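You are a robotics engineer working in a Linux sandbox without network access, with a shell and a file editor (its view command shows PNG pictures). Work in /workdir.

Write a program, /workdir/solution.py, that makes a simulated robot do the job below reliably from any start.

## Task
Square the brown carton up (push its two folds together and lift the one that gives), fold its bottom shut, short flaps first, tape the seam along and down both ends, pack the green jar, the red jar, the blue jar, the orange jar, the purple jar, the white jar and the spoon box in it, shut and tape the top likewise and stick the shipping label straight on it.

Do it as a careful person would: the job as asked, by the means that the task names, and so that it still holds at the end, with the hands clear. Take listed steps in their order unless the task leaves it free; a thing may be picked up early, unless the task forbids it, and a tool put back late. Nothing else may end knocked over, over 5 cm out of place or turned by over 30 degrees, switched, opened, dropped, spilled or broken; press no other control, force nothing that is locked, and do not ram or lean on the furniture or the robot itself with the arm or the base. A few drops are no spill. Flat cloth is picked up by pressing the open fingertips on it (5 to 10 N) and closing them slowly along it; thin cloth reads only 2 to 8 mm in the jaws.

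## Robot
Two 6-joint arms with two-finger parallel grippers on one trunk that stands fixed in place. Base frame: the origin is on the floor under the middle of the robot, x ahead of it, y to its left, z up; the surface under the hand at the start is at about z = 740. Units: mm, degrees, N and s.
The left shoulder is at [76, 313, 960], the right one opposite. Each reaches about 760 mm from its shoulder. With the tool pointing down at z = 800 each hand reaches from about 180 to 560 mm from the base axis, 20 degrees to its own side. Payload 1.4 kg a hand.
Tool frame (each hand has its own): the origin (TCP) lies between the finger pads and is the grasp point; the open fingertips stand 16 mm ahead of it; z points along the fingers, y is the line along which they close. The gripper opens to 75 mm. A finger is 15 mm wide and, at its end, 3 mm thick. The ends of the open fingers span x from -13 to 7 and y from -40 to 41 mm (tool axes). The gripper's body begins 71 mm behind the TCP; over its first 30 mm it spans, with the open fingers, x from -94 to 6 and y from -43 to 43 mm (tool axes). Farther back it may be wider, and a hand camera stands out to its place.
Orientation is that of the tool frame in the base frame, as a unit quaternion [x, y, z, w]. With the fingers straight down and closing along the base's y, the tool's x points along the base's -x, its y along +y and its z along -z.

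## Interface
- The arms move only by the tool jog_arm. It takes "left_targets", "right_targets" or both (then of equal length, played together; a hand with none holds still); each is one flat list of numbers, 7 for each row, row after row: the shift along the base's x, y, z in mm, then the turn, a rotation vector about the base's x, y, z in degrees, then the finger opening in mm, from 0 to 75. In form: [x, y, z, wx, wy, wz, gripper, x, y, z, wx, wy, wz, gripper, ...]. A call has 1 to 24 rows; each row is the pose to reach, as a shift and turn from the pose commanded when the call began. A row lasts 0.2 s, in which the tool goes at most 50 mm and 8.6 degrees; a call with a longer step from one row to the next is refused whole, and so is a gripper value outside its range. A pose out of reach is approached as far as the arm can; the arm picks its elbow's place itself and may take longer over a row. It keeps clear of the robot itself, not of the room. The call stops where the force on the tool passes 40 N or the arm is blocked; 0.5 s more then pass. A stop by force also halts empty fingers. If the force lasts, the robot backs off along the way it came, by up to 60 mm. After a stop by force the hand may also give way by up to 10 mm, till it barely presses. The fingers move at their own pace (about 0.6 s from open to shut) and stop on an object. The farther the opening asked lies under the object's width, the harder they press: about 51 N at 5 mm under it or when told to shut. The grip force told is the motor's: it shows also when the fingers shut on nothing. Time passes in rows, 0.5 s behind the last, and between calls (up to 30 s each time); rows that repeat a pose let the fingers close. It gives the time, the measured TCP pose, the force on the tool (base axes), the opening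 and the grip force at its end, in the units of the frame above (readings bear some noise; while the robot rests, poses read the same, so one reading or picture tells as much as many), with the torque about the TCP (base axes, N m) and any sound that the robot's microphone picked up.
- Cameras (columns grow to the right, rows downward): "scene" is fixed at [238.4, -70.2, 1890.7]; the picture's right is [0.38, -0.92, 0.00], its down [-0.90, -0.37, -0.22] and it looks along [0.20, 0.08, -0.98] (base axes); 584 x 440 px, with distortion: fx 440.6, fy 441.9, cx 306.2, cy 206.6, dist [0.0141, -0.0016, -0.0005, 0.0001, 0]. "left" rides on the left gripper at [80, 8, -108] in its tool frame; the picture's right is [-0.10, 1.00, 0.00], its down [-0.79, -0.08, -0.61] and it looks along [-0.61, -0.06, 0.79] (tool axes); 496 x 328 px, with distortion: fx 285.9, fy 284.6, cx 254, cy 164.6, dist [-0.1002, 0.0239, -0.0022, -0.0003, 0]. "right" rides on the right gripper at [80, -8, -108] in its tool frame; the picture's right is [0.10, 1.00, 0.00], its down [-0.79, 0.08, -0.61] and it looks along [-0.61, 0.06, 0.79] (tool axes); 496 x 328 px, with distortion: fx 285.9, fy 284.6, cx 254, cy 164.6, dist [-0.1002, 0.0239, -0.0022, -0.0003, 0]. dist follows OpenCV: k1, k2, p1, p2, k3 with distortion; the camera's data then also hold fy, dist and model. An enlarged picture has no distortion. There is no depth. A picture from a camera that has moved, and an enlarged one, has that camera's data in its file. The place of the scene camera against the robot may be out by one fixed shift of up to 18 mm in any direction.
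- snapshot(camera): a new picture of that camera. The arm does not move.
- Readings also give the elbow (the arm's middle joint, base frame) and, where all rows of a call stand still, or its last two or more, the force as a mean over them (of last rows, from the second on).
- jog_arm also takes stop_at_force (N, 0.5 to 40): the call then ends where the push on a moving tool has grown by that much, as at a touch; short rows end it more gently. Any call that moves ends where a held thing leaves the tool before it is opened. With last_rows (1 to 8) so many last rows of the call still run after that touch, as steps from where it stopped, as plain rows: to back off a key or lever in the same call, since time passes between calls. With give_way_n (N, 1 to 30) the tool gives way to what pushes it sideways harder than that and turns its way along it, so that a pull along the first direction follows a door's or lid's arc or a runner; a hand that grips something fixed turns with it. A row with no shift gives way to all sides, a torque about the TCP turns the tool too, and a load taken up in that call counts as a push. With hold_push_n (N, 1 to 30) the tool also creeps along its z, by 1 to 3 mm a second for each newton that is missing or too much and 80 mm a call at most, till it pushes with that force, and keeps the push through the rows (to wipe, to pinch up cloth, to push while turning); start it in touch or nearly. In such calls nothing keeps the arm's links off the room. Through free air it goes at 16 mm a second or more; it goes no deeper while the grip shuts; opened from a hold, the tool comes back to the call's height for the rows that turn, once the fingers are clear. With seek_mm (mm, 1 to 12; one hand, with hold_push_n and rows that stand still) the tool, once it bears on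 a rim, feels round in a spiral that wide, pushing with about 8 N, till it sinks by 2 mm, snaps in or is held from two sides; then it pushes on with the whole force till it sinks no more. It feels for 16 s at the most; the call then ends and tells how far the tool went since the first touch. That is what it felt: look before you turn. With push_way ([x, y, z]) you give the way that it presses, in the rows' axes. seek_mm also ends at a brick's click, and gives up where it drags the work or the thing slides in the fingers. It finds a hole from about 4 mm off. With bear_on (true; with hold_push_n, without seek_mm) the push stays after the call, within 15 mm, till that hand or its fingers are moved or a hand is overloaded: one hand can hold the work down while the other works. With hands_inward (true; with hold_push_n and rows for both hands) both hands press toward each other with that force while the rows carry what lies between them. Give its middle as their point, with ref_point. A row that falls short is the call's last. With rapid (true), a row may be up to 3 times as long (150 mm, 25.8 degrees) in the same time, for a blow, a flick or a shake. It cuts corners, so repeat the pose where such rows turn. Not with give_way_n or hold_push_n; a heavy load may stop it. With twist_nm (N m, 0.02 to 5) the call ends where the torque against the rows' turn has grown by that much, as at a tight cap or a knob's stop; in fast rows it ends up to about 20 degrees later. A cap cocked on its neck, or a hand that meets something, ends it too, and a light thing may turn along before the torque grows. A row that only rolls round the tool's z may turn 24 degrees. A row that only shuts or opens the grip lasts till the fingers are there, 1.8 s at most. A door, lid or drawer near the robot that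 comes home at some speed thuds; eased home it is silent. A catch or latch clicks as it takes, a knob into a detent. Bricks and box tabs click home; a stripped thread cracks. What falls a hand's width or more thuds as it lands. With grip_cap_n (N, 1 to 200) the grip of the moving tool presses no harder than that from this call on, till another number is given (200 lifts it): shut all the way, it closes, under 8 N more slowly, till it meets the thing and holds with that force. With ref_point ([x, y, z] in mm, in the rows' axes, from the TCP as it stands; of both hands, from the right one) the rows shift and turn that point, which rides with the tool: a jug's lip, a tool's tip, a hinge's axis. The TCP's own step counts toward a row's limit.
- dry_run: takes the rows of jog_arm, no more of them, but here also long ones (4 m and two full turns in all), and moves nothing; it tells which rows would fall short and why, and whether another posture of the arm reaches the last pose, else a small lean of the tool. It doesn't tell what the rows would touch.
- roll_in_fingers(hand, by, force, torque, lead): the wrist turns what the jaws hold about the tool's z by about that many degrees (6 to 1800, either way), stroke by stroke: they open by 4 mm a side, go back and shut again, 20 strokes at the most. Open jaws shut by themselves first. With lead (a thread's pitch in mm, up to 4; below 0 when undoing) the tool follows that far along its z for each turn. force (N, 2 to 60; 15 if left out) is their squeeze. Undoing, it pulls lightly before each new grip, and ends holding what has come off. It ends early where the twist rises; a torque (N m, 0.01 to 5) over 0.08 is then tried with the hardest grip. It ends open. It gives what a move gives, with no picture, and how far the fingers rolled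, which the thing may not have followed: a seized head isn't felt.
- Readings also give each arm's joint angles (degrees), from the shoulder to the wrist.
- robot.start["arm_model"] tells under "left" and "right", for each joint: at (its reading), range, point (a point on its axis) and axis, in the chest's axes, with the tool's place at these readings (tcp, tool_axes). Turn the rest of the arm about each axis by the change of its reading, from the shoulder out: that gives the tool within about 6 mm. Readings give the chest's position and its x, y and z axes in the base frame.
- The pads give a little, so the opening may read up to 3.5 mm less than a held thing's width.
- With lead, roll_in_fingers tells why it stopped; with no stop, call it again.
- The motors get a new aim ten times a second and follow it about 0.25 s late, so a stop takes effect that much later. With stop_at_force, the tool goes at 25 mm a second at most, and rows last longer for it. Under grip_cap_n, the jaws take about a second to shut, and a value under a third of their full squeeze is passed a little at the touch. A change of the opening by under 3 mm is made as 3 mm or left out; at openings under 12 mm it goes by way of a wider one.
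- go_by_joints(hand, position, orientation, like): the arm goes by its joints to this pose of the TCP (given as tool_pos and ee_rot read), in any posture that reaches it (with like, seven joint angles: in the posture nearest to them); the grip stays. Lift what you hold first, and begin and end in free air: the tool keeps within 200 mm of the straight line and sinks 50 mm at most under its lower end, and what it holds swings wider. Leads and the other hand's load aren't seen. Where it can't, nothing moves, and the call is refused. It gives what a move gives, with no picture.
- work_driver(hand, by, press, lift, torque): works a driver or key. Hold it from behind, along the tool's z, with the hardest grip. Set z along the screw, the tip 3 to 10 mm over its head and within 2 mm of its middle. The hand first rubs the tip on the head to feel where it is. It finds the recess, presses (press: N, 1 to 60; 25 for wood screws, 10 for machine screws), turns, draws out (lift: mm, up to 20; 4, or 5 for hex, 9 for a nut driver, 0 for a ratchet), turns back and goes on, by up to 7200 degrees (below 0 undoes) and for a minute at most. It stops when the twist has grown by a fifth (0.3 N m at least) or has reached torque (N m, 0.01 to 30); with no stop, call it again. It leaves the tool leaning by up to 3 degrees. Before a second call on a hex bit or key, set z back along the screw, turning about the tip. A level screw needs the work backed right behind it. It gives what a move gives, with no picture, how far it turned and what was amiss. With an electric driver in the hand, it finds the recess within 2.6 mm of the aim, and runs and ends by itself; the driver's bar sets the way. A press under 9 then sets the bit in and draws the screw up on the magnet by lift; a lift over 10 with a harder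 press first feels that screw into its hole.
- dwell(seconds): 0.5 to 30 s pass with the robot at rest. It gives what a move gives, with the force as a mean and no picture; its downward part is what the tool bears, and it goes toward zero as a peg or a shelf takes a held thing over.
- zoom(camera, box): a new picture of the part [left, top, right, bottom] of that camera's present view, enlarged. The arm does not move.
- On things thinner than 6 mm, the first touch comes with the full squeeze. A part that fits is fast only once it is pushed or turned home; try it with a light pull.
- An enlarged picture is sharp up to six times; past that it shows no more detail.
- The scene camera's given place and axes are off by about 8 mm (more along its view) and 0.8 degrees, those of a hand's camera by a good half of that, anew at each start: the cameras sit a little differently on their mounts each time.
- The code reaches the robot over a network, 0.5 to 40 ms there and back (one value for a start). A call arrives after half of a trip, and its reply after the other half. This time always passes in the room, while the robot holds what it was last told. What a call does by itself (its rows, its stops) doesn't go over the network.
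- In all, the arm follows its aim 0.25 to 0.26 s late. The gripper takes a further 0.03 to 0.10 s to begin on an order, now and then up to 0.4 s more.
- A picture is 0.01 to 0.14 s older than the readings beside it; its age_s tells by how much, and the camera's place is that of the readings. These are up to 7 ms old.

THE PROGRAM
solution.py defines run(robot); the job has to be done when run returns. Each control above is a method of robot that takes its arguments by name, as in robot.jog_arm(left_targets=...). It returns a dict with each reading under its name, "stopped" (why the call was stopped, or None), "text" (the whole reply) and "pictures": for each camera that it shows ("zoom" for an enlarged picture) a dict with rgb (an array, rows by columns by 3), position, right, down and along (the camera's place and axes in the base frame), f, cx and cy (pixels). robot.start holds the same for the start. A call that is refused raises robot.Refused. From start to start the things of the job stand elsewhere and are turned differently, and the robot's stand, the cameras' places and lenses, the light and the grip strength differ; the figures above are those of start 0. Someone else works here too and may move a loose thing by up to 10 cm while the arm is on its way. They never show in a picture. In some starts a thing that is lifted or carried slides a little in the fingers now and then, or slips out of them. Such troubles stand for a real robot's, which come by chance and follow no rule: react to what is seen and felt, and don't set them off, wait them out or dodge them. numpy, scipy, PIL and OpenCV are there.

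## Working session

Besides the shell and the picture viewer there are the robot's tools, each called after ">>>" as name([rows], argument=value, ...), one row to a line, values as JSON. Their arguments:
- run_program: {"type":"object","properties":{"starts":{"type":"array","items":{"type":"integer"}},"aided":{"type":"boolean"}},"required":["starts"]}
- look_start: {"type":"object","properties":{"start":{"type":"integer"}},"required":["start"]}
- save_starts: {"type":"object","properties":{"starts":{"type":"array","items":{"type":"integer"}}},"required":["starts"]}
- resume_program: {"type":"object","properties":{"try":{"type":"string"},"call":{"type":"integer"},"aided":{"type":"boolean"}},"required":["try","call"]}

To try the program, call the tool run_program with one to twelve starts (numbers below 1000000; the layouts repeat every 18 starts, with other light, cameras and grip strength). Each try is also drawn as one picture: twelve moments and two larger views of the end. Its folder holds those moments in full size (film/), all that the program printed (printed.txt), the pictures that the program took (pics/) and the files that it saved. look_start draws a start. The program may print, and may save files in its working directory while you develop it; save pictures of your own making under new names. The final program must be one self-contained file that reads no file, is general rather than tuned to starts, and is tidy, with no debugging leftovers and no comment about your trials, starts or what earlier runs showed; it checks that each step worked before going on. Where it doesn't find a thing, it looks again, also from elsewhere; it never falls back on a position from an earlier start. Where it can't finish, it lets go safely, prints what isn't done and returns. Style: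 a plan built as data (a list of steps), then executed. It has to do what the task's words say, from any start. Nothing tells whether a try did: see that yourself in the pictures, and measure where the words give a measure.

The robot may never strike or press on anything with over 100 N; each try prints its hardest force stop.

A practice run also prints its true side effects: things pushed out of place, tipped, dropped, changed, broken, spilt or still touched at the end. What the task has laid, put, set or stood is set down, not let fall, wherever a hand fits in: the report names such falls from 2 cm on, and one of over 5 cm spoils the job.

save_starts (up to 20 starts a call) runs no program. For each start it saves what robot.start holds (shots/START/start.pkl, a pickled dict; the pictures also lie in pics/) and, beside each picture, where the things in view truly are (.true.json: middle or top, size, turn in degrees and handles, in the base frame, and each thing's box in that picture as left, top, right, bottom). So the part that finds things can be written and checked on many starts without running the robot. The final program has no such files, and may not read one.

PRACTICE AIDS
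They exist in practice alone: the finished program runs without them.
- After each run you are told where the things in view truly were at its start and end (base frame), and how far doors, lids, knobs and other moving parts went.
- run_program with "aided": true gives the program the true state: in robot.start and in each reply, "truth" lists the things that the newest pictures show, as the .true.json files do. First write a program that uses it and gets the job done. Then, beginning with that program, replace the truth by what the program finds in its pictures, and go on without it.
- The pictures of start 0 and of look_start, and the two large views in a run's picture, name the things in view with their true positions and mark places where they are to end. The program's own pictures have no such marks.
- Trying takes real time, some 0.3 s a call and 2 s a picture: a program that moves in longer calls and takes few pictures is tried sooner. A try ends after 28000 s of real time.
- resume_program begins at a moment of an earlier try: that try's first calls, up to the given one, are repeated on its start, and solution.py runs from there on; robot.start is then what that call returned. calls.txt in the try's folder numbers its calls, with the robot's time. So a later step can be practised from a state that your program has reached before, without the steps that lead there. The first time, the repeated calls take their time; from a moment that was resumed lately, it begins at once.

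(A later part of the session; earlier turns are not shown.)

```bash
cd /workdir; cat src/d_carton.py src/e_sight.py src/f_calibrate.py
```

```text
# ---------------------------------------------------------------------------------------------
# The carton's shape
# ---------------------------------------------------------------------------------------------

LONG, SHORT, CARD, FLAP = 220, 150, 3.5, 75
LONG_WALL, SHORT_WALL = 91, 84
HALF_FLAT = LONG_WALL / 2 + FLAP
FLAT_HEIGHT, FLAT_ANGLE, OVERFOLD = 12.5, 2, 134
CREASE_TORQUE = 1.55
SHORT_FLAPS, LONG_FLAPS = (0, 2), (1, 3)
UPRIGHT, SHUT = (0, 0, 0, 0), (90, 90, 90, 90)


def right_fold(angle):
    """The rising fold of a sleeve that lies on a long wall, whose middle is the origin."""
    return vec(0, -LONG / 2 - SHORT * cos(angle), CARD + SHORT * sin(angle))


def sleeve_solids(base, angle):
    """The four sides, flaps included, of a lying sleeve that is opened by this angle."""
    low, top = base @ shift(0, -LONG / 2, CARD), base @ shift(right_fold(angle))
    across = shift(0, LONG, 0)
    return [block(low, (-HALF_FLAT, 0, -CARD), (HALF_FLAT, LONG, 0)),
            block(top, (-HALF_FLAT, 0, 0), (HALF_FLAT, LONG, CARD)),
            block(low @ rot(X, -angle), (-HALF_FLAT, -SHORT, -CARD), (HALF_FLAT, 0, 0)),
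            block(low @ across @ rot(X, -angle), (-HALF_FLAT, -SHORT, 0), (HALF_FLAT, 0, CARD))]


def hinge(box, side):
    """The frame of an upper flap's crease: x along it, y inward, z along the unfolded flap.

    A box's frame lies in its middle, x along the seam, z up; side 0 is the one at +x.
    """
    out, up = (SHORT, LONG_WALL) if side in LONG_FLAPS else (LONG, SHORT_WALL)
    return box @ rot(Z, 90 * side) @ shift(out / 2, 0, up / 2) @ rot(Z, 90)


def flap_solid(box, side, angle):
    half = (LONG if side in LONG_FLAPS else SHORT) / 2 - CARD
    return block(hinge(box, side) @ rot(X, -np.asarray(angle)), (-half, -CARD, 0), (half, 0, FLAP))


def wall_solid(box, side):
    half, height = (LONG / 2, LONG_WALL) if side in LONG_FLAPS else (SHORT / 2, SHORT_WALL)
    return block(hinge(box, side), (-half, -CARD, -height), (half, 0, 0))


def box_solids(box, upper=UPRIGHT, lower=UPRIGHT):
    return ([flap_solid(box, side, upper[side]) for side in range(4)]
            + [wall_solid(box, side) for side in range(4)]
            + [flap_solid(box @ rot(X, 180), side, lower[side]) for side in range(4)])


def box_outline(above, below):
    """Small balls along the edges of a box that reaches this far above and below its middle."""
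    grid = choices(x=np.linspace(-1, 1, 7), y=np.linspace(-1, 1, 5), z=np.linspace(-1, 1, 7))
    points = np.hstack(grid)
    points = points[(np.abs(points) == 1).sum(-1) >= 2]
    x, y, z = points.T
    return vec(x * (LONG / 2 + CARD), y * (SHORT / 2 + CARD), (above - below + z * (above + below)) / 2, 0)


# ---------------------------------------------------------------------------------------------
# Seeing with the hand cameras
# ---------------------------------------------------------------------------------------------

GRIPPER_PLATE = np.hstack(choices(x=(-94, 7), y=(-70, 70), z=(-67, -80)))


def camera_pose(picture):
    pose = shift(picture['position'])
    pose[:3, :3] = Rotation.from_matrix(np.transpose([picture[axis] for axis in ('right', 'down', 'along')])).as_matrix()
    return pose


def corners(solid):
    """Points (..., n, 3) whose hull is the solid."""
    around = np.arange(11, 360, 22.5 if solid.rounding else 90).repeat(2)
    outward = vec(cos(around), sin(around), np.resize([1, -1], len(around)))
    rounding = solid.rounding * (X + Y)
    return at(solid.pose[..., None, :, :], np.sign(outward) * (solid.half - rounding) + outward * rounding)


def paint(canvas, pixels, ink):
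    cv2.fillConvexPoly(canvas, cv2.convexHull(np.int32(pixels * 16)), ink, shift=4)


def grown(mask, radius):
    return cv2.dilate(mask, cv2.getStructuringElement(cv2.MORPH_ELLIPSE, (2 * radius + 1,) * 2))


class View:
    """One picture of a hand's camera, freed of distortion, and where it was taken from."""

    def __init__(self, arm, picture, other_arm):
        self.hand, self.joints, self.reading = arm.hand, arm.joints, camera_pose(picture)
        self.focus, self.centre = vec(picture['f'], picture['fy']), vec(picture['cx'], picture['cy'])
        lens = np.vstack([np.c_[np.diag(self.focus), self.centre], Z])
        rgb = np.asarray(picture['rgb'], 'uint8')
        pixels, _ = cv2.initUndistortRectifyMap(lens, np.array(picture['dist'], float), None, lens,
                                                rgb.shape[1::-1], cv2.CV_32FC2)
        self.rgb = cv2.remap(rgb, pixels, None, cv2.INTER_CUBIC, borderMode=cv2.BORDER_REPLICATE)
        self.pose = self.reading
        finger = FINGER_EDGES * vec(1, 1.3, 1) + arm.width / 2 * Y
        hidden = self.covered(at(arm.reading, part) for part in (finger, finger * vec(1, -1, 1), GRIPPER_PLATE))
        self.pose = self.corrected(arm.errors)
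        other_arm = other_arm[at(inv(self.pose), other_arm[:, :3])[:, 2] > 40]
        hidden |= self.covered(corners(Solid(shift(ball[:3]), ball[3] + 6)) for ball in other_arm)
        self.clear = np.float32(1 - grown(hidden, 11))
        self.tints = self.against_table()

    def corrected(self, errors):
        """The camera's true pose, given the errors of its arm."""
        return (true_pose(self.hand, self.joints, errors) @ inv(forward(self.hand, self.joints))
                @ self.reading @ twist(errors[..., CAMERA]))

    def project(self, points):
        """The pixels (column, row) of points; those behind the camera land far outside the picture."""
        local = (points - place(self.pose)) @ self.pose[:3, :3]
        flat = local[..., :2] / np.maximum(local[..., 2:], np.abs(local[..., :2]).max(-1, keepdims=True) / 20)
        return flat * self.focus + self.centre

    def sample(self, image, points):
        """The values of an image of this view at a grid (rows, columns, 3) of points; 0 out of sight."""
        return cv2.remap(image, self.project(points).astype('float32'), None, cv2.INTER_LINEAR)

    def covered(self, hulls):
        """1 where the picture shows the hull of any of these sets of points."""
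        mask = np.zeros(self.rgb.shape[:2], 'uint8')
        for points in hulls:
            if (at(inv(self.pose), points)[:, 2] > 0).any():
                paint(mask, self.project(points), 1)
        return mask

    def against_table(self):
        """Each pixel's tint: the logarithms of red to green, green to blue and brightness, less the table's."""
        red, green, blue = np.log(cv2.GaussianBlur(np.float32(self.rgb), (0, 0), 0.7) + 4).transpose(2, 0, 1)
        tints = np.dstack([red - green, green - blue, (red + green + blue) / 12])
        pixels, table = tints[::4, ::4][self.clear[::4, ::4] > 0], np.zeros(3)
        for reach in (0.14, 0.1, 0.1):
            apart = norm(pixels[:, :2] - table[:2])
            grey = pixels[apart <= max(reach, apart.min())]
            table = np.median(grey[grey[:, 2] >= np.percentile(grey[:, 2], 85) - 0.12], 0)
        return np.float32(tints - table)


def plane_grid(frame, half_x, half_y, step):
    """A grid of points on a frame's x-y plane, laid out as seen from above with x upward."""
    x, y = np.arange(half_x, -half_x - 1e-6, -step), np.arange(half_y, -half_y - 1e-6, -step)
    return at(frame, vec(x[:, None], y, 0))


def camera_ways(cell, hand, targets, distances):
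    """Tool poses that show one of the targets above the fingertips, their merits and their slopes."""
    c = choices(target=range(len(targets)), distance=distances, azimuth=range(-120, 121, 20),
                slope=(30, 42, 54, 66, 78), roll=range(-90, 91, 30))
    targets = np.asarray(targets, float)[c.target.astype(int)]
    cameras = (shift(targets) @ rot(Z, c.azimuth) @ rot(Y, c.slope - 90) @ shift(0, 0, c.distance)
               @ rot(Z, 90 + c.roll) @ rot(X, 180 - 13))
    poses = cameras @ inv(cell.arms[hand].mount)
    joint, free = cell.room(hand, poses, 75)
    shoulder_loaded = flex(hand, inverse(hand, poses[:, 0]))[:, 1] > PLAY[1] + 0.05
    good = (joint > 6) & (free > 25) & shoulder_loaded
    apart = gap_between(arm_balls(hand, poses[good, 0], 75), cell.arms[OTHER[hand]].balls())
    good[good] = apart > 40
    return poses[good, 0], cameras[good, 0], c.slope[good, 0]


def take_view(cell, hand, pose=None):
    if pose is not None:
        cell.travel(hand, pose, 75)
    cell.call('dwell', seconds=0.5)
    picture = cell.call('snapshot', camera=hand)['pictures'][hand]
    return View(cell.arms[hand], picture, cell.arms[OTHER[hand]].balls())


def look(cell, hand, target, distance, name=None, unlike=()):
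    """A steep view of a point, past everything but the named thing, from another side than the views `unlike`."""
    arm = cell.arms[hand]
    poses, cameras, slopes = camera_ways(cell, hand, [target], distance * vec(1, 1.25, 1.55, 1.9))
    lines = place(cameras) - target
    sight = np.concatenate([target + lines[:, None] * np.linspace(0.1, 0.9, 17)[:, None], np.zeros((len(poses), 17, 1))], -1)
    free = np.minimum(gap(sight, cell.solids('table', name)), gap_between(sight, cell.arms[OTHER[hand]].balls()) / 3)
    costs = (2 * norm(lines) / distance - slopes / 30 - np.minimum(free, 25) / 8
             + np.abs(arm.joints_for(poses) - arm.joints).max(-1) / 80)
    for view in unlike:
        costs += np.maximum(0, 3 - 5 * norm(unit(lines) - unit(place(view.pose) - target)))
    return take_view(cell, hand, best(*zip(-costs, poses)))


# ---------------------------------------------------------------------------------------------
# Finding the errors of both arms' readings, from many views of the carton and the board
# ---------------------------------------------------------------------------------------------

LIKELY_ERRORS = vec(0.6, 0.4, 0.6, 2, 2, 2.5, 3, 3, 6, 0.3, 0.3, 0.3, 9, 3, 1.5, 0.3, 0.45, 0)
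LIKELY_WOBBLE = vec(0.1, 0, 0, 0, 0, 0, 0.35, 0.35, 0.35, 0.07, 0.07, 0.07)
WOBBLY = np.flatnonzero(LIKELY_WOBBLE)
FOCUS, TOUCH_POINT = 286, vec(-4.5, 0, TIP)
TOUCH_LEVEL = TABLE - 0.6


def plane_features(view, grid):
    """The SIFT features of a view that is rectified onto a plane: pixels, descriptions and places."""
    image = view.sample(cv2.cvtColor(view.rgb, cv2.COLOR_RGB2GRAY), grid)
    mask = cv2.erode((view.sample(view.clear, grid) > 0.99).astype('uint8'), np.ones((9, 9)))
    sift = cv2.SIFT_create(500, contrastThreshold=0.01, enable_precise_upscale=True)
    marks, descriptions = sift.detectAndCompute(image, mask)
    spots = np.reshape([mark.pt for mark in marks], (-1, 2))
    points = grid[0, 0] + spots @ [grid[0, 1] - grid[0, 0], grid[1, 0] - grid[0, 0]]
    return spots, descriptions, points


def plane_tracks(views, grid):
    """Points of a plane that show in several views: for each sighting its view, its point's number and place."""
    features = [plane_features(view, grid) for view in views]
    firsts = np.cumsum([0] + [len(spots) for spots, _, _ in features])
    links = [(0, 0)]
    for i, j in itertools.combinations(np.flatnonzero(np.diff(firsts) > 10), 2):
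        pairs = np.array([(a.queryIdx, a.trainIdx) for a, b in cv2.BFMatcher().knnMatch(features[i][1], features[j][1], 2)
                          if a.distance < 0.8 * b.distance], int).reshape(-1, 2)
        pairs = pairs[norm(features[i][0][pairs[:, 0]] - features[j][0][pairs[:, 1]]) < 140]
        if len(pairs) >= 10:
            _, agree = cv2.findHomography(features[i][0][pairs[:, 0]], features[j][0][pairs[:, 1]], cv2.RANSAC, 1.3)
            if agree is not None and agree.sum() >= 10:
                links += list(pairs[agree.ravel() > 0] + firsts[[i, j]])
    graph = sparse.coo_matrix((np.ones(len(links)), np.transpose(links)), (firsts[-1] + 1,) * 2)
    point = sparse.csgraph.connected_components(graph, directed=False)[1][:-1]
    view = np.repeat(np.arange(len(views)), np.diff(firsts))
    _, twin, repeats = np.unique(point * len(views) + view, return_inverse=True, return_counts=True)
    good = repeats[twin] == 1
    good &= np.bincount(point, good)[point] >= 3
    return view[good], point[good], np.vstack([points for _, _, points in features])[good]


def blocks(values, columns):
    """A sparse matrix with one of these blocks in each row of blocks."""
    return sparse.bsr_matrix((values, columns, np.arange(len(values) + 1)))


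Sightings = namedtuple('Sightings', 'view point ray places plane')


def match_up(views, grids):
    """The sightings of points on several planes, with the points' rough places and planes."""
    tracks = [plane_tracks(views, grid) for grid in grids]
    view, point, places = (np.concatenate(parts) for parts in zip(*tracks))
    plane = np.repeat(np.arange(len(grids)), [len(track[0]) for track in tracks])
    _, first, point = np.unique(point * len(grids) + plane, return_index=True, return_inverse=True)
    rays = unit(at(inv(np.array([one.pose for one in views]))[view], places))
    return Sightings(view, point, rays, places[first], plane[first])


def adjust(views, sightings, on_carton=0, touches=()):
    """Bundle adjustment: the arms' errors that bring the rays together, the points, and the misses in pixels.

    The points `on_carton` are known to lie on the flat carton, and at the readings `touches`
    (hand, joints) the fingertips were on the table.
    """
    view, point, rays, points, _ = sightings
    size = len(USUAL_ERRORS)
    likely = np.r_[np.tile(LIKELY_ERRORS, 2), np.tile(LIKELY_WOBBLE[WOBBLY], len(views))]
    numbers, nudges = np.zeros(len(likely)), np.vstack([0 * likely, 0.01 * np.eye(len(likely))])
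    for tolerance in np.maximum(0.5, 40 * 0.6 ** np.arange(13)):
        left, right, *wobbles = np.split((numbers + nudges) * likely, np.r_[size, 2 * size:len(likely):len(WOBBLY)], 1)
        errors = {'left': USUAL_ERRORS + left, 'right': USUAL_ERRORS + right}
        cameras, *nudged = np.stack([one.corrected(errors[one.hand] + wobble @ np.eye(size)[WOBBLY])
                                     for one, wobble in zip(views, wobbles)], 1)
        effects = np.array([np.c_[place(poses - cameras), np.radians(turn_between(cameras, poses))].ravel()
                            for poses in nudged]).T[:6 * view.max() + 6] / 0.01
        heights = np.reshape([at(true_pose(hand, joints, errors[hand]), TOUCH_POINT)[:, 2] - TOUCH_LEVEL
                              for hand, joints in touches], (-1, len(nudges))) / 0.4
        by_touch = (heights[:, 1:] - heights[:, :1]) / 0.01

        ways, lines = along(cameras[view], rays), points[point] - place(cameras)[view]
        misses = FOCUS * (unit(lines) - ways)
        weights = 2.5 / np.hypot(1, norm(misses) / tolerance)[:, None, None]
        by_shift = FOCUS * (np.eye(3) - ways[:, :, None] * ways[:, None]) / norm(lines)[:, None, None]
        by_camera = blocks(weights * np.concatenate([-by_shift, FOCUS * np.cross(np.eye(3), ways[:, None])], 2), view)
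        by_point, weighted = blocks(weights * by_shift, point), (weights[:, 0] * misses).ravel()
        above = points[:, 2] - TABLE - FLAT_HEIGHT
        firm = 0.3 * on_carton / (1 + (above / tolerance / 2) ** 2)
        spread = blocks(np.linalg.inv((by_point.T @ by_point).data + firm[:, None, None] * np.diag(Z) + 1e-6 * np.eye(3)),
                        np.arange(len(points)))
        pull, link = by_point.T @ weighted + np.outer(firm * above, Z).ravel(), by_camera.T @ by_point

        curvature = effects.T @ (by_camera.T @ by_camera - link @ spread @ link.T).toarray() @ effects
        slope = effects.T @ (by_camera.T @ weighted - link @ (spread @ pull))
        step = -np.linalg.solve(curvature + by_touch.T @ by_touch + np.eye(len(likely)),
                                slope + by_touch.T @ heights[:, 0] + numbers)
        numbers = numbers + step
        points = points - (spread @ (pull + link.T @ (effects @ step))).reshape(-1, 3)
    return {hand: errors[hand][0] for hand in HANDS}, points, norm(misses)


def varied_views(cell, hand, targets, count):
    """Views of the targets in postures that differ as much as they can."""
    arm = cell.arms[hand]
    poses = camera_ways(cell, hand, targets, (250, 320, 400, 500))[0]
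    joints = arm.joints_for(poses) * vec(1, 1, 1, 1, 1, 0.6)
    poses, joints = (part[joint_room(arm.joints_for(poses)) > 10] for part in (poses, joints))
    picks = [norm(joints - joints.mean(0)).argmin()]
    while len(picks) < count:
        picks.append(norm(joints[:, None] - joints[picks]).min(1).argmax())
    views = []
    while picks:
        picks.sort(key=lambda n: -np.abs(arm.joints_for(poses[n]) - arm.joints).max())
        views.append(take_view(cell, hand, poses[picks.pop()]))
    return views
```

```bash
cd /workdir; cat src/g_find.py src/h_survey.py
```

```text
# ---------------------------------------------------------------------------------------------
# Finding things: their outlines are laid over the patches of their colour
# ---------------------------------------------------------------------------------------------

TINTS = {'card': (0.18, 0.25, -0.115), 'slate': (-0.08, -0.11, -0.23), 'yellow': (0.14, 0.86, -0.08),
         'green': (-0.55, 0.53, -0.18), 'red': (1.0, 0.05, -0.2), 'blue': (-0.47, -0.48, -0.165),
         'orange': (0.57, 0.7, -0.135), 'purple': (0.36, -0.63, -0.15)}


def likeness(tints, colour):
    """From 1 where a tint is of this colour to -1 where it is of another."""
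    if colour == 'white':
        return np.clip(np.minimum(2 - norm(tints[..., :2]) / 0.07, 2 + tints[..., 2] / 0.04), -1, 1)
    wanted = np.float32(TINTS[colour])
    strength = tints @ wanted / (wanted @ wanted)
    aside = norm(tints - strength[..., None] * wanted) / norm(wanted)
    return np.clip(4 * np.min([strength - 0.5, 2.1 - strength, 0.5 * strength + 0.1 - aside], 0), -1, 1)


class Outline:
    """Lays the outline of a thing over views. Its shape maps numbers to solids, and to others that hide them."""

    def __init__(self, views, colour, shape, masks):
        self.views, self.shape = views, shape
        self.seen = [view.clear * (1 - grown(view.covered(map(corners, masks)), 3)) for view in views]
        self.likeness = [likeness(view.tints, colour) * seen for view, seen in zip(views, self.seen)]

    def sums(self, numbers, images):
        """For each row of numbers, the sum of the images within the outline."""
        solids, hiding = self.shape(*np.transpose(numbers))
        hulls = [np.broadcast_to(points, (len(numbers), *points.shape[-2:])) for points in map(corners, solids + hiding)]
        totals = np.zeros(len(numbers))
        for view, image in zip(self.views, images):
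            canvas = np.zeros(image.shape, 'uint8')
            for row, parts in enumerate(zip(*map(view.project, hulls))):
                for number, pixels in enumerate(parts):
                    paint(canvas, pixels, int(number < len(solids)))
                left, top, width, height = cv2.boundingRect(canvas)
                window = np.s_[top:top + height, left:left + width]
                totals[row] += np.einsum('ij,ij', image[window], canvas[window])
                canvas[window] = 0
        return totals

    def fit(self, starts, steps, firmness=0):
        """The numbers that cover the most of the colour, and the share of the outline that has it.

        The search begins at the best of the `starts`; `firmness` holds each number toward 0.
        """
        def worth(numbers):
            return self.sums(numbers, self.likeness) - (firmness * numbers ** 2).sum(-1)

        numbers, steps = starts[worth(starts).argmax()], np.diag(steps)
        for scale in 0.5 ** np.arange(7):
            for _ in range(10):
                here, *around = worth(numbers + scale * np.vstack([0 * numbers, steps, -steps]))
                more, less = np.split(np.array(around), 2)
                if max(around) <= here:
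                    break
                moves = np.where(more > less, 1, -1) * (np.maximum(more, less) > here)
                moves = np.array([moves, moves * (np.maximum(more, less) == max(around))])
                tries = numbers + scale * moves @ steps
                numbers = tries[worth(tries).argmax()]
        covered, seen = (self.sums(numbers[None], images)[0] for images in (self.likeness, self.seen))
        return numbers, (1 + covered / (seen + 30)) / 2


def moved(pose, x, y, yaw):
    """A pose shifted over the table and turned about the upright through its origin."""
    return shift(place(pose) + vec(x, y, 0)) @ rot(Z, yaw) @ shift(-place(pose)) @ pose


def around(reach, step, yaws=(0,), more=0):
    """Starts for a search: shifts up to this far, turns, and `more` numbers that begin at 0."""
    shifts = np.arange(-(reach // step), reach // step + 1) * step
    return np.pad(np.hstack(choices(x=shifts, y=shifts, yaw=yaws)), ((0, 0), (0, more)))


LID_RADIUS = 22


def lid_maps(views, grid, step):
    """For a level grid: how round an edge runs about each point at a lid's radius, and the tint within."""
    span = np.arange(-(26 // step), 26 // step + 1) * step
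    offsets = span + 1j * span[:, None]
    ring = np.exp(-((np.abs(offsets) - LID_RADIUS) / max(1, step)) ** 2 + 2j * np.angle(offsets))
    ring, disc = ring / np.abs(ring).sum(), np.float32(np.abs(offsets) < 15)
    rounds, tints, weights = 0, 0, 1e-6
    for view in views:
        image, seen = view.sample(view.tints * np.float32([1, 1, 4]), grid), view.sample(view.clear, grid) > 0.99
        down, right = np.gradient(image, step, axis=(0, 1))
        edges = ((right + 1j * down) ** 2).sum(-1)
        edges = seen * edges / (np.abs(edges) + 0.02 ** 2)
        weight = cv2.filter2D(np.float32(seen), -1, np.abs(ring)) ** 4 * unit(place(view.pose) - grid)[..., 2] ** 4
        rounds = rounds + weight * (cv2.filter2D(edges.real, -1, ring.real) + cv2.filter2D(edges.imag, -1, ring.imag))
        tints = tints + weight[..., None] * cv2.filter2D(image, -1, disc / disc.sum()) * vec(1, 1, 0.25)
        weights = weights + weight
    return rounds / np.maximum(weights, 0.2), tints / weights[..., None]


Found = namedtuple('Found', 'pose sure more', defaults=((),))


def outline_search(cell, name, colour, shape, yaws, more=0):
    """A search for a thing near a pose. Its shape may have `more` angles that are near 0."""
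    def search(views, near, reach=110):
        outline = Outline(views, colour, lambda x, y, yaw, *angles: shape(moved(near, x, y, yaw), *angles),
                          cell.solids('table', 'board', 'clutter', 'unknown', name))
        numbers, share = outline.fit(around(reach, 22, yaws, more), [12, 12, 6] + [8] * more,
                                     np.array([0, 0, 0] + [0.15] * more))
        return Found(moved(near, *numbers[:3]), share > 0.72, numbers[3:])
    return search


def lid_scores(cell, name, rounds, tints, grid):
    """How much each point of the grid looks like the middle of this jar's lid."""
    return np.minimum(rounds, rounds * likeness(tints, name.split()[0])) * (cell.inside_table(grid) > -40)


def item_search(cell, name):
    if name == SPOON_BOX:
        return outline_search(cell, name, 'yellow', lambda pose: (item_solids(name, pose), []), range(-90, 90, 30))

    def search(views, near, reach=125):
        grid = plane_grid(shift(place(near) + JAR_HEIGHT * Z), reach, reach, 1)
        scores = lid_scores(cell, name, *lid_maps(views, grid, 1), grid)
        return Found(shift(grid.reshape(-1, 3)[scores.argmax()] - JAR_HEIGHT * Z), scores.max() > 0.5)
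    return search


def locate(cell, name, search, guess, hands, distance, middle=(0, 0, 0)):
    """Looks for a thing where it should be, again from other sides, and then round about."""
    guesses = [moved(guess, x, y, 0) for x, y in ((0, 0), (0, 0), (130, 0), (0, -130), (-130, 0), (0, 130))]
    earlier = []
    for _ in range(8):
        near, views = guesses.pop(0), []
        for hand in hands:
            views.append(look(cell, hand, at(near, middle), distance, name, unlike=views + earlier))
            if hands.count(hand) == 1 or len(views) == len(hands):
                cell.go_home(hand)
        found, earlier = search(views, near), views
        if found.sure and norm(place(found.pose) - place(near)) < distance / 5:
            return found
        guesses = [found.pose] * bool(found.sure) + guesses or [guess]
    raise Trouble(f'the {name} is not to be seen')


def sleeve_search(cell, angle):
    return outline_search(cell, 'carton', 'card', lambda base, more: (sleeve_solids(base, angle + more * (angle > 10)), []),
                          (-24, -12, 0, 12, 24), 1)


def find_sleeve(cell):
    """Finds the lying sleeve, and how far it stands open."""
    middle = right_fold(cell.opened) / 2 + LONG / 4 * Y
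    found = locate(cell, 'carton', sleeve_search(cell, cell.opened), cell.sleeve, HANDS, 400, middle)
    cell.set_sleeve(found.pose, cell.opened + found.more[0])


def find_box(cell):
    """Finds the box, and the angles of those upper flaps that show in its outline."""
    def shape(box, *more):
        return box_solids(box, np.add(np.transpose(more), cell.upper).T, cell.lower), []

    found = locate(cell, 'carton', outline_search(cell, 'carton', 'card', shape, (-24, -12, 0, 12, 24), 4),
                   cell.box, HANDS, 400)
    cell.set_box(found.pose)
    return found.more + cell.upper


def gun_search(cell):
    def red_parts(gun):
        return [block(gun, (-58, -9.5, -13), (70, 9.5, 13)), drum(gun @ shift(128.7, 27.5, 24.5), 36, 1)], []
    return outline_search(cell, 'gun', 'red', red_parts, range(-30, 31, 15))


def find_gun(cell):
    cell.set_gun(locate(cell, 'gun', gun_search(cell), cell.gun, ['right'] * 2, 320, (60, 15, 0)).pose)


def label_search(cell):
    def feeder_round_label(label):
        return [block(label, (-24, -57, -LABEL_LEVEL), (84, 57, -1))], [label_solid(label)]
    return outline_search(cell, 'feeder', 'slate', feeder_round_label, range(-30, 31, 15))


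def find_label(cell):
    cell.label = locate(cell, 'feeder', label_search(cell), cell.label, ['right'] * 2, 250).pose
    cell.things['feeder'] = feeder_solids(cell.label)


def find_item(cell, name):
    cell.set_item(name, locate(cell, name, item_search(cell, name), cell.items[name], ['left'], 260, 30 * Z).pose)


# ---------------------------------------------------------------------------------------------
# Getting to know the table
# ---------------------------------------------------------------------------------------------

BOARD_LEAN, BOARD_SIZE, HIGHEST_THING = 57, vec(300, 420), 80
# Where to look first, from the middle of the flat carton.
BOARD_GUESS, GUN_GUESS, LABEL_GUESS = vec(265, 0, 0), vec(-50, -275, 0), vec(80, -430, 0)
GOODS_GUESSES = ((200, 20, 0), (250, 250, 0), (100, 300, 0), (-50, 300, 0), (80, 480, 0))


def board_solid(foot, spare=0):
    """The leaning instruction board and the room behind it, from the middle of its foot."""
    half = BOARD_SIZE[1] / 2 + 5 + 10 * spare
    return block(foot @ rot(Y, -BOARD_LEAN), (0, -half, -250), (BOARD_SIZE[0] + spare, half, spare))


def flat_middle(cell):
    return at(cell.sleeve, -SHORT / 2 * Y)


def fit_flat(cell, views, reach):
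    found = sleeve_search(cell, FLAT_ANGLE)(views, cell.sleeve, reach)
    cell.set_sleeve(found.pose, FLAT_ANGLE)
    return found.sure


def feel_carton(cell, hand):
    """Presses the fingertips lightly on the flat carton, and tells the joints' readings there."""
    arm, c = cell.arms[hand], choices(x=(-30, 0), y=range(-200, 51, 25), lean=(0, 12, 25))
    spots = at(cell.sleeve, vec(c.x, c.y, FLAT_HEIGHT))
    outward = atan2(*np.moveaxis(spots - BASE[hand], -1, 0)[1::-1])
    poses = shift(spots + vec(90, 4)[:, None] * Z) @ rot(Z, outward) @ rot(Y, -c.lean) @ DOWN @ shift(-TOUCH_POINT)
    above, near = cell.choose(hand, poses, 0, c.lean / 40 + np.abs(c.y + 75 + 100 * SIDE[hand]) / 400,
                              without=['unknown', 'carton']).way
    cell.travel(hand, above, 0)
    cell.move(speed=15, hold=1, **{hand: Aim(near)})
    expect(cell.press(hand, -Z, 5, most=25) < 25, 'the fingertips did not meet the carton')
    joints = arm.joints; cell.st('felt', [hand]); print(cell.felt(hand), at(arm.pose, TOUCH_POINT))
    cell.move(speed=20, **{hand: Aim(shift(0, 0, 30) @ above)})
    cell.go_home(hand)
    return hand, joints


def correct(cell, views, errors):
    for hand, arm in cell.arms.items():
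        arm.errors = errors[hand]
        arm.aim = true_pose(hand, inverse(hand, arm.command), arm.errors)
    for view in views:
        view.pose = view.corrected(errors[view.hand])


def fit_board(foot, points):
    """The middle of the board's foot, from points of its print."""
    def local(numbers):
        return at(inv(moved(foot, numbers[0], 0, numbers[1]) @ rot(Y, -BOARD_LEAN)), points)

    numbers = vec(0, 0)
    for scale in (30, 8, 2):
        numbers = least_squares(lambda numbers: local(numbers)[:, 2], numbers, loss='cauchy', f_scale=scale).x
    up, across, off = local(numbers).T
    across = np.sort(across[(np.abs(off) < 3) & (up > 25)])
    expect(len(across) > 30, 'the board is not to be seen'); print('board', numbers, len(across), across[[1, -2]])
    return moved(foot, numbers[0], 0, numbers[1]) @ shift(0, across[[1, -2]].mean(), 0)


def calibrate(cell):
    """Finds the flat carton and the board, and with their help the errors of the arms' readings."""
    cell.things['unknown'] = [block(np.eye(4), (150, -1500, 700), (1500, 1500, TABLE + HIGHEST_THING + 10))]
    cell.things['board'] = [board_solid(on_table(520, 0), 50)]
    cell.go_home('right', 'left')
    views = []
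    for hand in HANDS:
        views += [look(cell, hand, vec(x, -SIDE[hand] * y, TABLE), 450, 'unknown') for x, y in ((450, 150), (350, 0))]
        cell.go_home(hand)
    cell.sleeve = on_table(390, 85)
    fit_flat(cell, views, 200)
    foot = shift(flat_middle(cell) + BOARD_GUESS)
    cell.things['board'] = [board_solid(foot, 55)]
    board = foot @ rot(Y, -BOARD_LEAN) @ shift(BOARD_SIZE[0] / 2, 0, 0)
    for hand in HANDS:
        views += varied_views(cell, hand, [at(cell.sleeve, (10, -135, FLAT_HEIGHT))], 7)
        views += varied_views(cell, hand, at(board, vec(-30, vec(-90, 90), 0)), 6)
        cell.go_home(hand)
    sightings = match_up(views, [plane_grid(cell.sleeve @ shift(0, -SHORT / 2, FLAT_HEIGHT), 160, 230, 0.8),
                                 plane_grid(board, 200, 300, 0.8)])
    errors, points, misses = adjust(views, sightings)
    expect(len(points) > 100 and np.median(misses) < 0.5, 'the pictures do not agree with each other')
    correct(cell, views, errors)
    fit_flat(cell, views[:11], 66)
    cell.things['board'] = [board_solid(fit_board(foot, points[sightings.plane == 1]))]
    x, y, _ = at(inv(cell.sleeve), points).T
    on_carton = (sightings.plane == 0) & (np.abs(x) < LONG_WALL / 2) & (np.abs(y + SHORT) < LONG / 2)
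    touches = [feel_carton(cell, hand) for hand in HANDS]
    cell.x['cal'] = sightings, on_carton, touches, len(views)
    errors, points, _ = adjust(views, sightings, on_carton)
    correct(cell, views, errors)
    expect(fit_flat(cell, views[:11], 22), 'the flat carton is not to be seen')
    cell.board = fit_board(foot, points[sightings.plane == 1])
    cell.things['board'] = [board_solid(cell.board)]
    cell.views = views


def map_clutter(cell, views):
    """Blocks round whatever else stands on the goods' side of the table."""
    grid = plane_grid(shift(flat_middle(cell) + vec(120, 440, 55)), 260, 300, 5)
    odd = seen = 0
    for view in views:
        free = view.clear * (1 - grown(view.covered(map(corners, cell.solids('table', 'unknown'))), 4))
        weight = view.sample(free, grid) * unit(place(view.pose) - grid)[..., 2] ** 4
        odd, seen = odd + weight * (norm(view.sample(view.tints, grid)[..., :2]) > 0.15), seen + weight
    patches, count = ndimage.label(ndimage.binary_opening(odd > 0.6 * seen + 0.05, iterations=2))
    boxes = [cv2.minAreaRect(np.float32(grid[patches == number + 1, :2])) for number in range(count)]
    cell.x['clutter'] = odd, seen, grid
    return [block(on_table(*middle, yaw), (-long / 2 - 5, -wide / 2 - 5, 0), (long / 2 + 5, wide / 2 + 5, HIGHEST_THING - 8))
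            for middle, (long, wide), yaw in boxes if long * wide > 3000]


def survey(cell):
    """Finds the tape gun, the label, the goods and what else stands near them."""
    middle = flat_middle(cell)
    cell.gun, cell.label = shift(middle + GUN_GUESS + GUN_LEVEL * Z), shift(middle + LABEL_GUESS + LABEL_LEVEL * Z)
    find_gun(cell)
    find_label(cell)
    cell.gun_home = cell.gun
    cell.views += [look(cell, 'left', middle + guess, 340, 'unknown') for guess in GOODS_GUESSES]
    cell.go_home('left')
    footing = [corners(solid)[:, :2] for name in ('carton', 'gun', 'feeder') for solid in cell.things[name]]
    footing.append(at(cell.board, vec(0, vec(-0.5, 0.5) * BOARD_SIZE[1], 0))[:, :2])
    cell.table = spatial.ConvexHull(np.vstack([*footing, middle[:2] + vec(vec(-120, 350), 600)])).equations
    region = shift(middle + vec(110, 170, 0))
    grid = plane_grid(region @ shift(0, 0, JAR_HEIGHT), 290, 380, 2)
    rounds, tints = lid_maps(cell.views, grid, 2)
    for name in ITEMS[:-1]:
        scores = lid_scores(cell, name, rounds, tints, grid); print(name, round(scores.max(), 2), end=' ')
        cell.set_item(name, shift(grid.reshape(-1, 3)[scores.argmax()] - JAR_HEIGHT * Z))
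        if scores.max() < 0.4:
            find_item(cell, name)
    found = item_search(cell, SPOON_BOX)(cell.views[-len(GOODS_GUESSES):], region, 290)
    cell.set_item(SPOON_BOX, found.pose)
    if not found.sure:
        find_item(cell, SPOON_BOX)
    cell.things['clutter'] = map_clutter(cell, cell.views)
    footing += [corners(cell.things[name][0])[:, :2] for name in ITEMS]
    cell.table = spatial.ConvexHull(np.vstack(footing)).equations
    del cell.things['unknown']
```

```bash
cd /workdir; cat src/m_fold.py
```

```text
# ---------------------------------------------------------------------------------------------
# Squaring, turning and folding the carton
# ---------------------------------------------------------------------------------------------

# Stages of squaring: opening angle, squeezing force, slide to the right, lift of the left fold.
SQUEEZE = ((2, 0, 0, 0), (2, 19, 0, 0), (8, 19, 0, 0), (16, 17, 0, 0), (30, 13, 0, 0), (40, 9, 0, 4),
           (50, 7, 0, 14), (60, 5.5, 0, 26), (70, 4.5, 60, 28), (80, 4, 130, 28), (90, 3.5, 130, 16),
           (100, 3, 130, 5))
CAGE = 34
PRESS_SPOTS = (-100, -85, -70, -57, -33, -17, 0, 17, 33, 57, 70, 85, 100)


def inset(x):
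    """How far the edge of the flat sleeve stands back at this place: the flaps are narrower."""
    return CARD * (np.abs(x) > LONG_WALL / 2)


def cage_point(angle, lean):
    """Where the lower fingertip goes: on the fold at first, later with the corner between the jaws."""
    share = np.clip((angle - 30) / 40, 0, 1)
    rise = 0.7 + share * (CARD - CAGE * sin(lean) - 0.7)
    steep = np.maximum(angle, 70)
    return right_fold(angle) + vec(0, -share * (CARD + rise * cos(steep)) / sin(steep), rise)


def square_up(cell, base):
    """Opens the flat sleeve, carries it clear of the jars and over-folds it so that it stays square.

    `base` is the frame of its lower long wall, y toward the left fold. Returns its new frame.
    """
    left, right = cell.arms['left'], cell.arms['right']
    angle, force, slide, lift = np.array(SQUEEZE, float).T
    bases = base @ shift(0, -slide - LONG / 2, 0) @ rot(X, atan2(lift, LONG)) @ shift(0, LONG / 2, 0)
    rest = base @ shift(0, -slide[-1], 0)
    sleeve = sleeve_solids(bases, angle)
    early = np.clip((60 - angle) / 30, 0, 1)

    c = choices(x=PRESS_SPOTS, lean=(24, 30), late=(36, 48), out=(0, 14), spin=(0, 25, 50))
    lean = c.lean + (c.late - c.lean) * np.clip((angle - 55) / 35, 0, 1)
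    attitude = rot(X, -lean) @ rot(Y, -c.out) @ rot(Z, c.spin) @ DOWN
    corners = vec(np.array([-5, -5, 6, 6]), np.array([-3, 3, -3, 3]), TIP)
    tips = along(attitude[:, :1], corners)
    lead = np.exp(-tips[..., 1:2]) / np.exp(-tips[..., 1:2]).sum(1, keepdims=True)
    contact = (lead * corners).sum(1, keepdims=True)
    height = np.maximum(2.8, 0.7 + along(attitude[:, :1], contact)[..., 2] - tips[..., 2].min(1, keepdims=True))
    lefts = shift(at(bases, vec(c.x, LONG / 2 - inset(c.x) * early, height)) - place(base)) @ base
    lefts = lefts @ attitude @ shift(-contact)
    cost = np.abs(c.x + 10) / 150 + (height - 2.8) / 3
    n = best(*(option[:2] for option in cell.options('left', lefts, 0, cost, without=['carton'], touched=sleeve)))
    left.contact, left_x = contact[n, 0], c.x[n, 0]
    left_way = lefts[n]

    c = choices(x=PRESS_SPOTS, lean=(16, 22), out=(0, 8, 16))
    right.contact = vec(-3, -CAGE / 2, TIP)
    attitude = rot(X, c.lean) @ rot(Y, -c.out) @ DOWN @ shift(-right.contact)
    rights = bases @ shift(cage_point(angle, c.lean) + vec(c.x, inset(c.x) * early, 0)) @ attitude
    over = np.array([100, 110, 120, 128, OVERFOLD])
    overs = rest @ shift(cage_point(over, c.lean) + vec(c.x, 0, 0)) @ attitude
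    joint, free = cell.room('right', rights, CAGE, without=['carton'])
    joint = np.minimum(joint, joint_room(right.joints_for(overs)).min(-1))
    cost = np.abs(c.x - left_x) / 150 + np.abs(c.x + 10) / 300 + c.out / 100
    n = best(*zip(merit(joint, free) - cost.ravel(), itertools.count()))
    right_way, over_way = rights[n], overs[n]

    line = unit(at(left_way, left.contact) - at(right_way, right.contact)) * force[:, None]
    outward = along(base, Y)

    def stand(away, up=(0, 0)):
        return {'left': Aim(shift(away * outward + up[0] * Z) @ left_way[0], 0),
                'right': Aim(shift(-away * outward + up[1] * Z) @ right_way[0], CAGE)}

    def squeeze(*stages, up=(0, 0)):
        cell.move(speed=14, hold=1,
                  left=[Aim(shift(up[0] * Z) @ left_way[k], 0, -line[k]) for k in stages],
                  right=[Aim(shift(up[1] * Z) @ right_way[k], CAGE, line[k]) for k in stages])
        return norm(at(left.pose, left.contact) - at(right.pose, right.contact))

    for hand, aim in stand(6, (70, 70)).items():
        cell.travel(hand, aim.pose, aim.opening)
    for up in ((0, 0), (-0.5, -1.5), (0, 1.5), (1.5, 0), (1.5, 3), (0, -3)):
        cell.move(speed=18, hold=1, **stand(6, up))
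        cell.move(hold=1, **stand(-1.5, up))
        shut = squeeze(1, up=up); cell.st()
        if squeeze(2, 3, 4, up=up) < shut - 5 or 'FAKE' in globals():
            break
        squeeze(3, 2, 1, 0, up=up)
    else:
        raise Trouble('the sleeve did not open')
    squeeze(5, 6, 7); cell.st(); cell.ang()
    squeeze(8, 9); cell.st(); cell.ang()
    squeeze(10, 11); cell.st(); cell.ang()
    cell.move(hold=1, right=Aim(None, CAGE, line[-1] - 3 * Z))
    cell.move(left=[Aim(shift(along(base, step)) @ left_way[-1]) for step in ((0, 25, 30), (0, 100, 130))])
    cell.move(speed=14, right=[Aim(pose, CAGE, -Z) for pose in over_way[1:]])
    cell.press('right', -Z, 7)
    cell.call('dwell', seconds=4)
    cell.move(speed=14, right=[Aim(shift(0, 0, 3) @ pose) for pose in (*over_way[-2::-1], right_way[-2])]
              + [Aim(shift(along(base, (0, -25, 45))) @ right_way[-2])])
    left.contact = right.contact = TIP * Z
    cell.things['carton'] = sleeve_solids(rest, 90)
    return rest


def carry_way(cell, start, goal):
    """The poses of a carried box, and of the frame in which the hands pinch it.

    A box that is tipped over is set on its edge and pivots the last part between the fingertips.
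    A packed one is too heavy for them and slides.
    """
    above, below = (LONG_WALL / 2 + max(CARD, FLAP * cos(flaps[1])) for flaps in (cell.upper, cell.lower))
    outline = box_outline(above, below)
    tipping = wrap(atan2(*goal[2, 1:3]) - atan2(*start[2, 1:3]))
    pinch = shift(0, 0, (above - below) / 7 if abs(tipping) > 45 else (5 if cell.packed else 25) * start[2, 2])
    balance = atan2((goal @ pinch)[2, 3] - TABLE, (start @ pinch)[2, 3] - TABLE)
    pivots = tipping / 90 * (68 - balance) * np.linspace(1, 0, 4)
    landing = goal @ rot(X, -pivots)
    edge = outline[carried(landing[0], outline)[:, 2].argmin(), :3]
    landing = shift(at(goal, edge) - at(landing, edge)) @ landing
    flight = blend(start, landing[0], np.linspace(0, 1, 5))
    flight = shift(0, 0, TABLE + (0 if cell.packed else 18) - carried(flight, outline)[..., 2].min(-1)) @ flight
    boxes = np.array([start, *flight, *landing])
    return boxes, boxes @ pinch @ rot(X, np.r_[np.zeros(6), pivots - pivots[0]])


def hug_end(hand, way):
    """Which end wall of the box is this hand's: +1 or -1 along its x."""
    return 1 if (along(way[3], X) @ Y > 0) == (hand == 'left') else -1


def hug_options(cell, hand, boxes, pinches):
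    """Ways for the edge of a hand's shut fingertips to press on its end wall all along a carry."""
    end = hug_end(hand, boxes)
    c = choices(spin=range(0, 360, 10), tilt=(-56, -46, -32, 32, 46, 56))
    grasp = (shift(end * (LONG / 2 + CARD), 0, 0) @ rot(Y, -90 * end) @ rot(Z, c.spin) @ rot(X, c.tilt)
             @ shift(-1, -3 * np.sign(c.tilt), -TIP))
    off = shift(18 * end, 0, 0)
    poses = np.array([pinches[0] @ off, *pinches, pinches[-1] @ off]) @ grasp
    return cell.options(hand, poses, 0, without=['carton'],
                        touched=box_solids(np.array([boxes[0], *boxes, boxes[-1]]), cell.upper, cell.lower))


def plan_carry(cell, start, goal):
    """The merit of a carry, and the box's way with the best pair of grips."""
    boxes, pinches = carry_way(cell, start, goal)
    score, grips = cell.pair(*(hug_options(cell, hand, boxes, pinches) for hand in HANDS))
    return score, (boxes, grips)


def carry(cell, goal):
    """Takes the box between the fingertips of both hands to another pose on the table."""
    way, grips = best(plan_carry(cell, cell.box, goal))
    print([(grips[h].merit.round(2), grips[h].way[0][:3, 2], grips[h].way[-1][:3, 2]) for h in HANDS])
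    for hand in HANDS:
        cell.travel(hand, grips[hand].way[0], 0)
    squeeze = 9 if cell.packed else 7
    aims = {hand: [Aim(pose, 0, -squeeze * hug_end(hand, way) * along(box, X))
                   for pose, box in zip(grips[hand].way[1:], way)] for hand in HANDS}
    cell.move(speed=12, **{hand: [Aim(aims[hand][0].pose), aims[hand][0]] for hand in HANDS})
    for part in (slice(1, 3), slice(3, 6), slice(6, None)):
        cell.move(speed=18, hold=1, **{hand: aims[hand][part] for hand in HANDS})
        cell.st('carried'); cell.snap('scene'); cell.ang()
    cell.move(speed=15, **{hand: [Aim(pose) for pose in grips[hand].way[-2:]] for hand in HANDS})
    cell.set_box(goal)


def flap_ways(box, side, angles, offset=0, face=1, opening=0, radius=48, stances=None):
    """Ways for a fingertip to push one flap through these angles, and their costs; each begins off the flap.

    It pushes on the outer face (`face` 1) or the inner one (-1). Open fingers straddle the wall.
    """
    flaps = rot(X, -np.array([angles[0], *angles], float))
    c = stances or choices(spin=range(0, 360, 180 if opening else 30), lean=range(-30, 46, 15),
                           tilt=range(-45, 46, 15), yaw=(0,))
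    finger = vec(1, np.where(c.spin < 180, 1, -1), 1)
    edges = finger * (FINGER_EDGES + opening / 2 * Y)
    edges = edges if opening else np.concatenate([edges, edges * vec(1, -1, 1)], 1)
    skin = -CARD * (face > 0)
    poses = (shift(at(flaps, vec(offset, skin, radius))) @ rot(Z, c.yaw) @ rot(X, face * c.lean) @ rot(Y, c.tilt)
             @ rot(Z, c.spin) @ DOWN @ shift(-finger * vec(1, opening / 2, TIP)))
    local = at((inv(flaps) @ poses)[:, :, None], edges[:, None])
    sunk = np.where(local[..., 2] < FLAP, face * (local[..., 1] - skin), 0).max(-1)
    back = sunk + 16 * (np.arange(len(flaps)) == 0)
    cost = norm(vec(c.lean, c.tilt, c.yaw)).ravel() / 300 + sunk.max(-1) / 60
    return hinge(box, side) @ shift(-face * back[..., None] * along(flaps, Y)) @ poses, cost


def flap_options(cell, hand, poses, opening, cost, moving, own):
    """The feasible ones of such ways, with the flaps `moving` by them, the hand's `own` among these."""
    solids = box_solids(cell.box, [moving.get(side, angle) for side, angle in enumerate(cell.upper)])[:8]
    return cell.options(hand, poses, opening, cost, without=['carton'], pushed=[solids[side] for side in own],
                        touched=[solid for side, solid in enumerate(solids) if side not in own])


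def sides_by_hand(box, sides):
    """Which of two opposite flaps each hand takes."""
    left_first = place(hinge(box, sides[0]))[1] > place(hinge(box, sides[1]))[1]
    return dict(zip(HANDS, sides if left_first else sides[::-1]))


def plan_flaps(cell, pair, angles, **how):
    """Ways for both hands to push two opposite flaps at once, in line with each other."""
    moving, plans = {side: np.array([angles[0], *angles]) for side in pair}, []
    for offset in (0, -35, 35):
        options = {}
        for hand, side in sides_by_hand(cell.box, pair).items():
            poses, cost = flap_ways(cell.box, side, angles, offset if side < 2 else -offset, **how)
            options[hand] = flap_options(cell, hand, poses, how.get('opening', 0), cost, moving, [side])
        score, ways = cell.pair(**options)
        plans.append((score - abs(offset) / 300, ways))
    return top(plans)


def flap_aims(cell, side, poses, angles):
    """The aims that take a flap through these angles; a crease resists evenly once it yields."""
    angles, rest, crease = np.array(angles, float), cell.upper[side], hinge(cell.box, side)
    radius = norm(at(inv(crease) @ poses[-1], TIP * Z)[1:])
    bent = np.clip((angles - rest) / (13 + abs(rest) / 2), -1, 1)
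    pushes = CREASE_TORQUE * (LONG if side in LONG_FLAPS else SHORT) / radius * bent
    pushes[-1] += 4 * (side in LONG_FLAPS)
    normals = along(crease @ rot(X, -angles), Y)
    return [Aim(pose, None, push * normal) for pose, push, normal in zip(poses, pushes, normals)]


def push_flaps(cell, pair, angles, rest, **how):
    """Both hands push two opposite flaps through these angles, and let them spring back.

    A flap that is well ahead of the other goes first and is held down, to keep the box in place.
    """
    sides, ways = sides_by_hand(cell.box, pair), best(plan_flaps(cell, pair, angles, **how))
    for hand in HANDS:
        cell.travel(hand, ways[hand].way[0], ways[hand].opening[0])
    aims = {hand: flap_aims(cell, sides[hand], ways[hand].way[1:], angles) for hand in HANDS}
    for hand in HANDS:
        if cell.upper[sides[hand]] > cell.upper[sides[OTHER[hand]]] + 30:
            cell.move(speed=14, **{hand: [*aims.pop(hand), Aim(None, None, -10 * Z)]}); cell.st("anchor"); cell.snap('scene'); cell.ang()
    cell.move(speed=12, hold=6, **aims)
    cell.st('pushed'); cell.ang()
    back = [k + 1 for k, angle in enumerate(angles) if how.get('face', 1) * (angle - rest) > -15][::-1]
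    cell.move(speed=14, **{hand: [*map(Aim, ways[hand].way[back]), Aim(shift(0, 0, 60) @ ways[hand].way[back[-1]])]
                           for hand in HANDS})
    cell.set_box(upper=[rest if side in pair else angle for side, angle in enumerate(cell.upper)])


# One hand can hold both short flaps: its fingertips on the far one, the roots of its fingers on the
# near one. Stages of getting there: way from the near crease, height, and the hand's lean.
BRIDGING, BRIDGE_SPAN = ((110, 3, 30), (160, 3, 30), (162, -6, 42)), 118
FOLDING_SHORT, FOLDING_LONG = (15, 40, 65, 85, 96), (0, 8, 16, 25, 38, 52, 64, 77, 90)
TRAPPED = 6


def plan_tuck(cell):
    """Ways for one hand to bridge the short flaps, and for the other to help and then fold a long flap."""
    sides, plans = sides_by_hand(cell.box, SHORT_FLAPS), []
    angles = (cell.upper[0], *FOLDING_SHORT)
    folding = np.array([angles[0], *angles] + [97] * len(BRIDGING))
    way, height, lean = np.array(BRIDGING, float).T
    for hand, long in itertools.product(HANDS, LONG_FLAPS):
        helper, crease = OTHER[hand], hinge(cell.box, sides[hand])
        toward = np.sign(at(inv(crease), place(hinge(cell.box, long)))[0])
        c = choices(spin=(270,), lean=lean[:1], tilt=(0,), yaw=toward * np.array((-4, 0, 6, 12)))
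        offset = -25 * toward - BRIDGE_SPAN * sin(c.yaw)
        poses, cost = flap_ways(cell.box, sides[hand], angles, offset, radius=55, stances=c)
        bridge = (crease @ shift(offset, way, CARD + height) @ rot(Z, c.yaw) @ rot(X, lean) @ rot(Z, c.spin)
                  @ DOWN @ shift(5, 0, -TIP))
        moving = {side: folding for side in SHORT_FLAPS}
        bridges = flap_options(cell, hand, np.concatenate([poses, bridge], 1), 0, cost, moving, SHORT_FLAPS)
        poses, cost = flap_ways(cell.box, sides[helper], angles, -32 * toward, radius=45)
        holds = flap_options(cell, helper, poses[:, np.minimum(range(len(folding)), len(angles))], 0, cost,
                             moving, [sides[helper]])
        score, ways = cell.pair(**{hand: bridges, helper: holds})
        if ways:
            moving = {0: 90, 2: 90, long: np.array([0, *FOLDING_LONG])}
            poses, cost = flap_ways(cell.box, long, FOLDING_LONG, radius=64)
            still = cell.arms[hand].balls(ways[hand].way[-1], 0)
            apart = gap_between(arm_balls(helper, poses[:, :TRAPPED + 1:2], 0), still).min(-1)
            cost = cost + np.where(apart > 4, np.maximum(0, 1 - apart / 25), np.inf)
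            plans += [(weakest(score, push.merit), (hand, long, ways, push))
                      for push in flap_options(cell, helper, poses, 0, cost, moving, [long])[:1]]
    return top(plans)


def tuck_flaps(cell):
    """Folds the short flaps over the goods and traps them under one long flap."""
    bridger, long, ways, push = best(plan_tuck(cell))
    helper, angles = OTHER[bridger], (cell.upper[0], *FOLDING_SHORT)
    print(bridger, long, [(w.merit.round(2), w.way[0][:3, 2], w.way[0][:3, 0]) for w in (*ways.values(), push)])
    for hand in HANDS:
        cell.travel(hand, ways[hand].way[0], 0)
    cell.move(speed=12, hold=1, **{hand: flap_aims(cell, side, ways[hand].way[1:], angles)
                                   for hand, side in sides_by_hand(cell.box, SHORT_FLAPS).items()})
    cell.st(); cell.snap('scene'); cell.ang()
    cell.move(speed=12, hold=1, **{bridger: [Aim(pose, 0, -force * Z)
                                            for pose, force in zip(ways[bridger].way[-3:], (1, 1, 5))]})
    cell.st(); cell.snap('scene'); cell.ang()
    cell.set_box(upper=(90, 0, 90, 0))
    cell.move(speed=14, **{helper: [Aim(None), Aim(shift(0, 0, 50) @ ways[helper].way[-1])]})
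    cell.travel(helper, push.way[0]); cell.st(); cell.snap('scene'); cell.ang()
    aims = flap_aims(cell, long, push.way[1:], FOLDING_LONG)
    cell.move(speed=10, hold=1, **{helper: aims[:TRAPPED]}); cell.st(); cell.snap('scene'); cell.ang()
    cell.move(speed=14, **{bridger: [Aim(None), Aim(shift(0, 0, 100) @ ways[bridger].way[-1])]})
    cell.snap('scene'); cell.ang()
    cell.go_home(bridger)
    cell.move(speed=10, hold=6, **{helper: aims[TRAPPED:]}); cell.st(); cell.snap('scene'); cell.ang()
    cell.move(speed=14, **{helper: [*map(Aim, push.way[:TRAPPED - 2:-1]), Aim(shift(0, 0, 60) @ push.way[TRAPPED])]})
    cell.set_box(upper=[90 if side in SHORT_FLAPS else 51 * (side == long) for side in range(4)])
```

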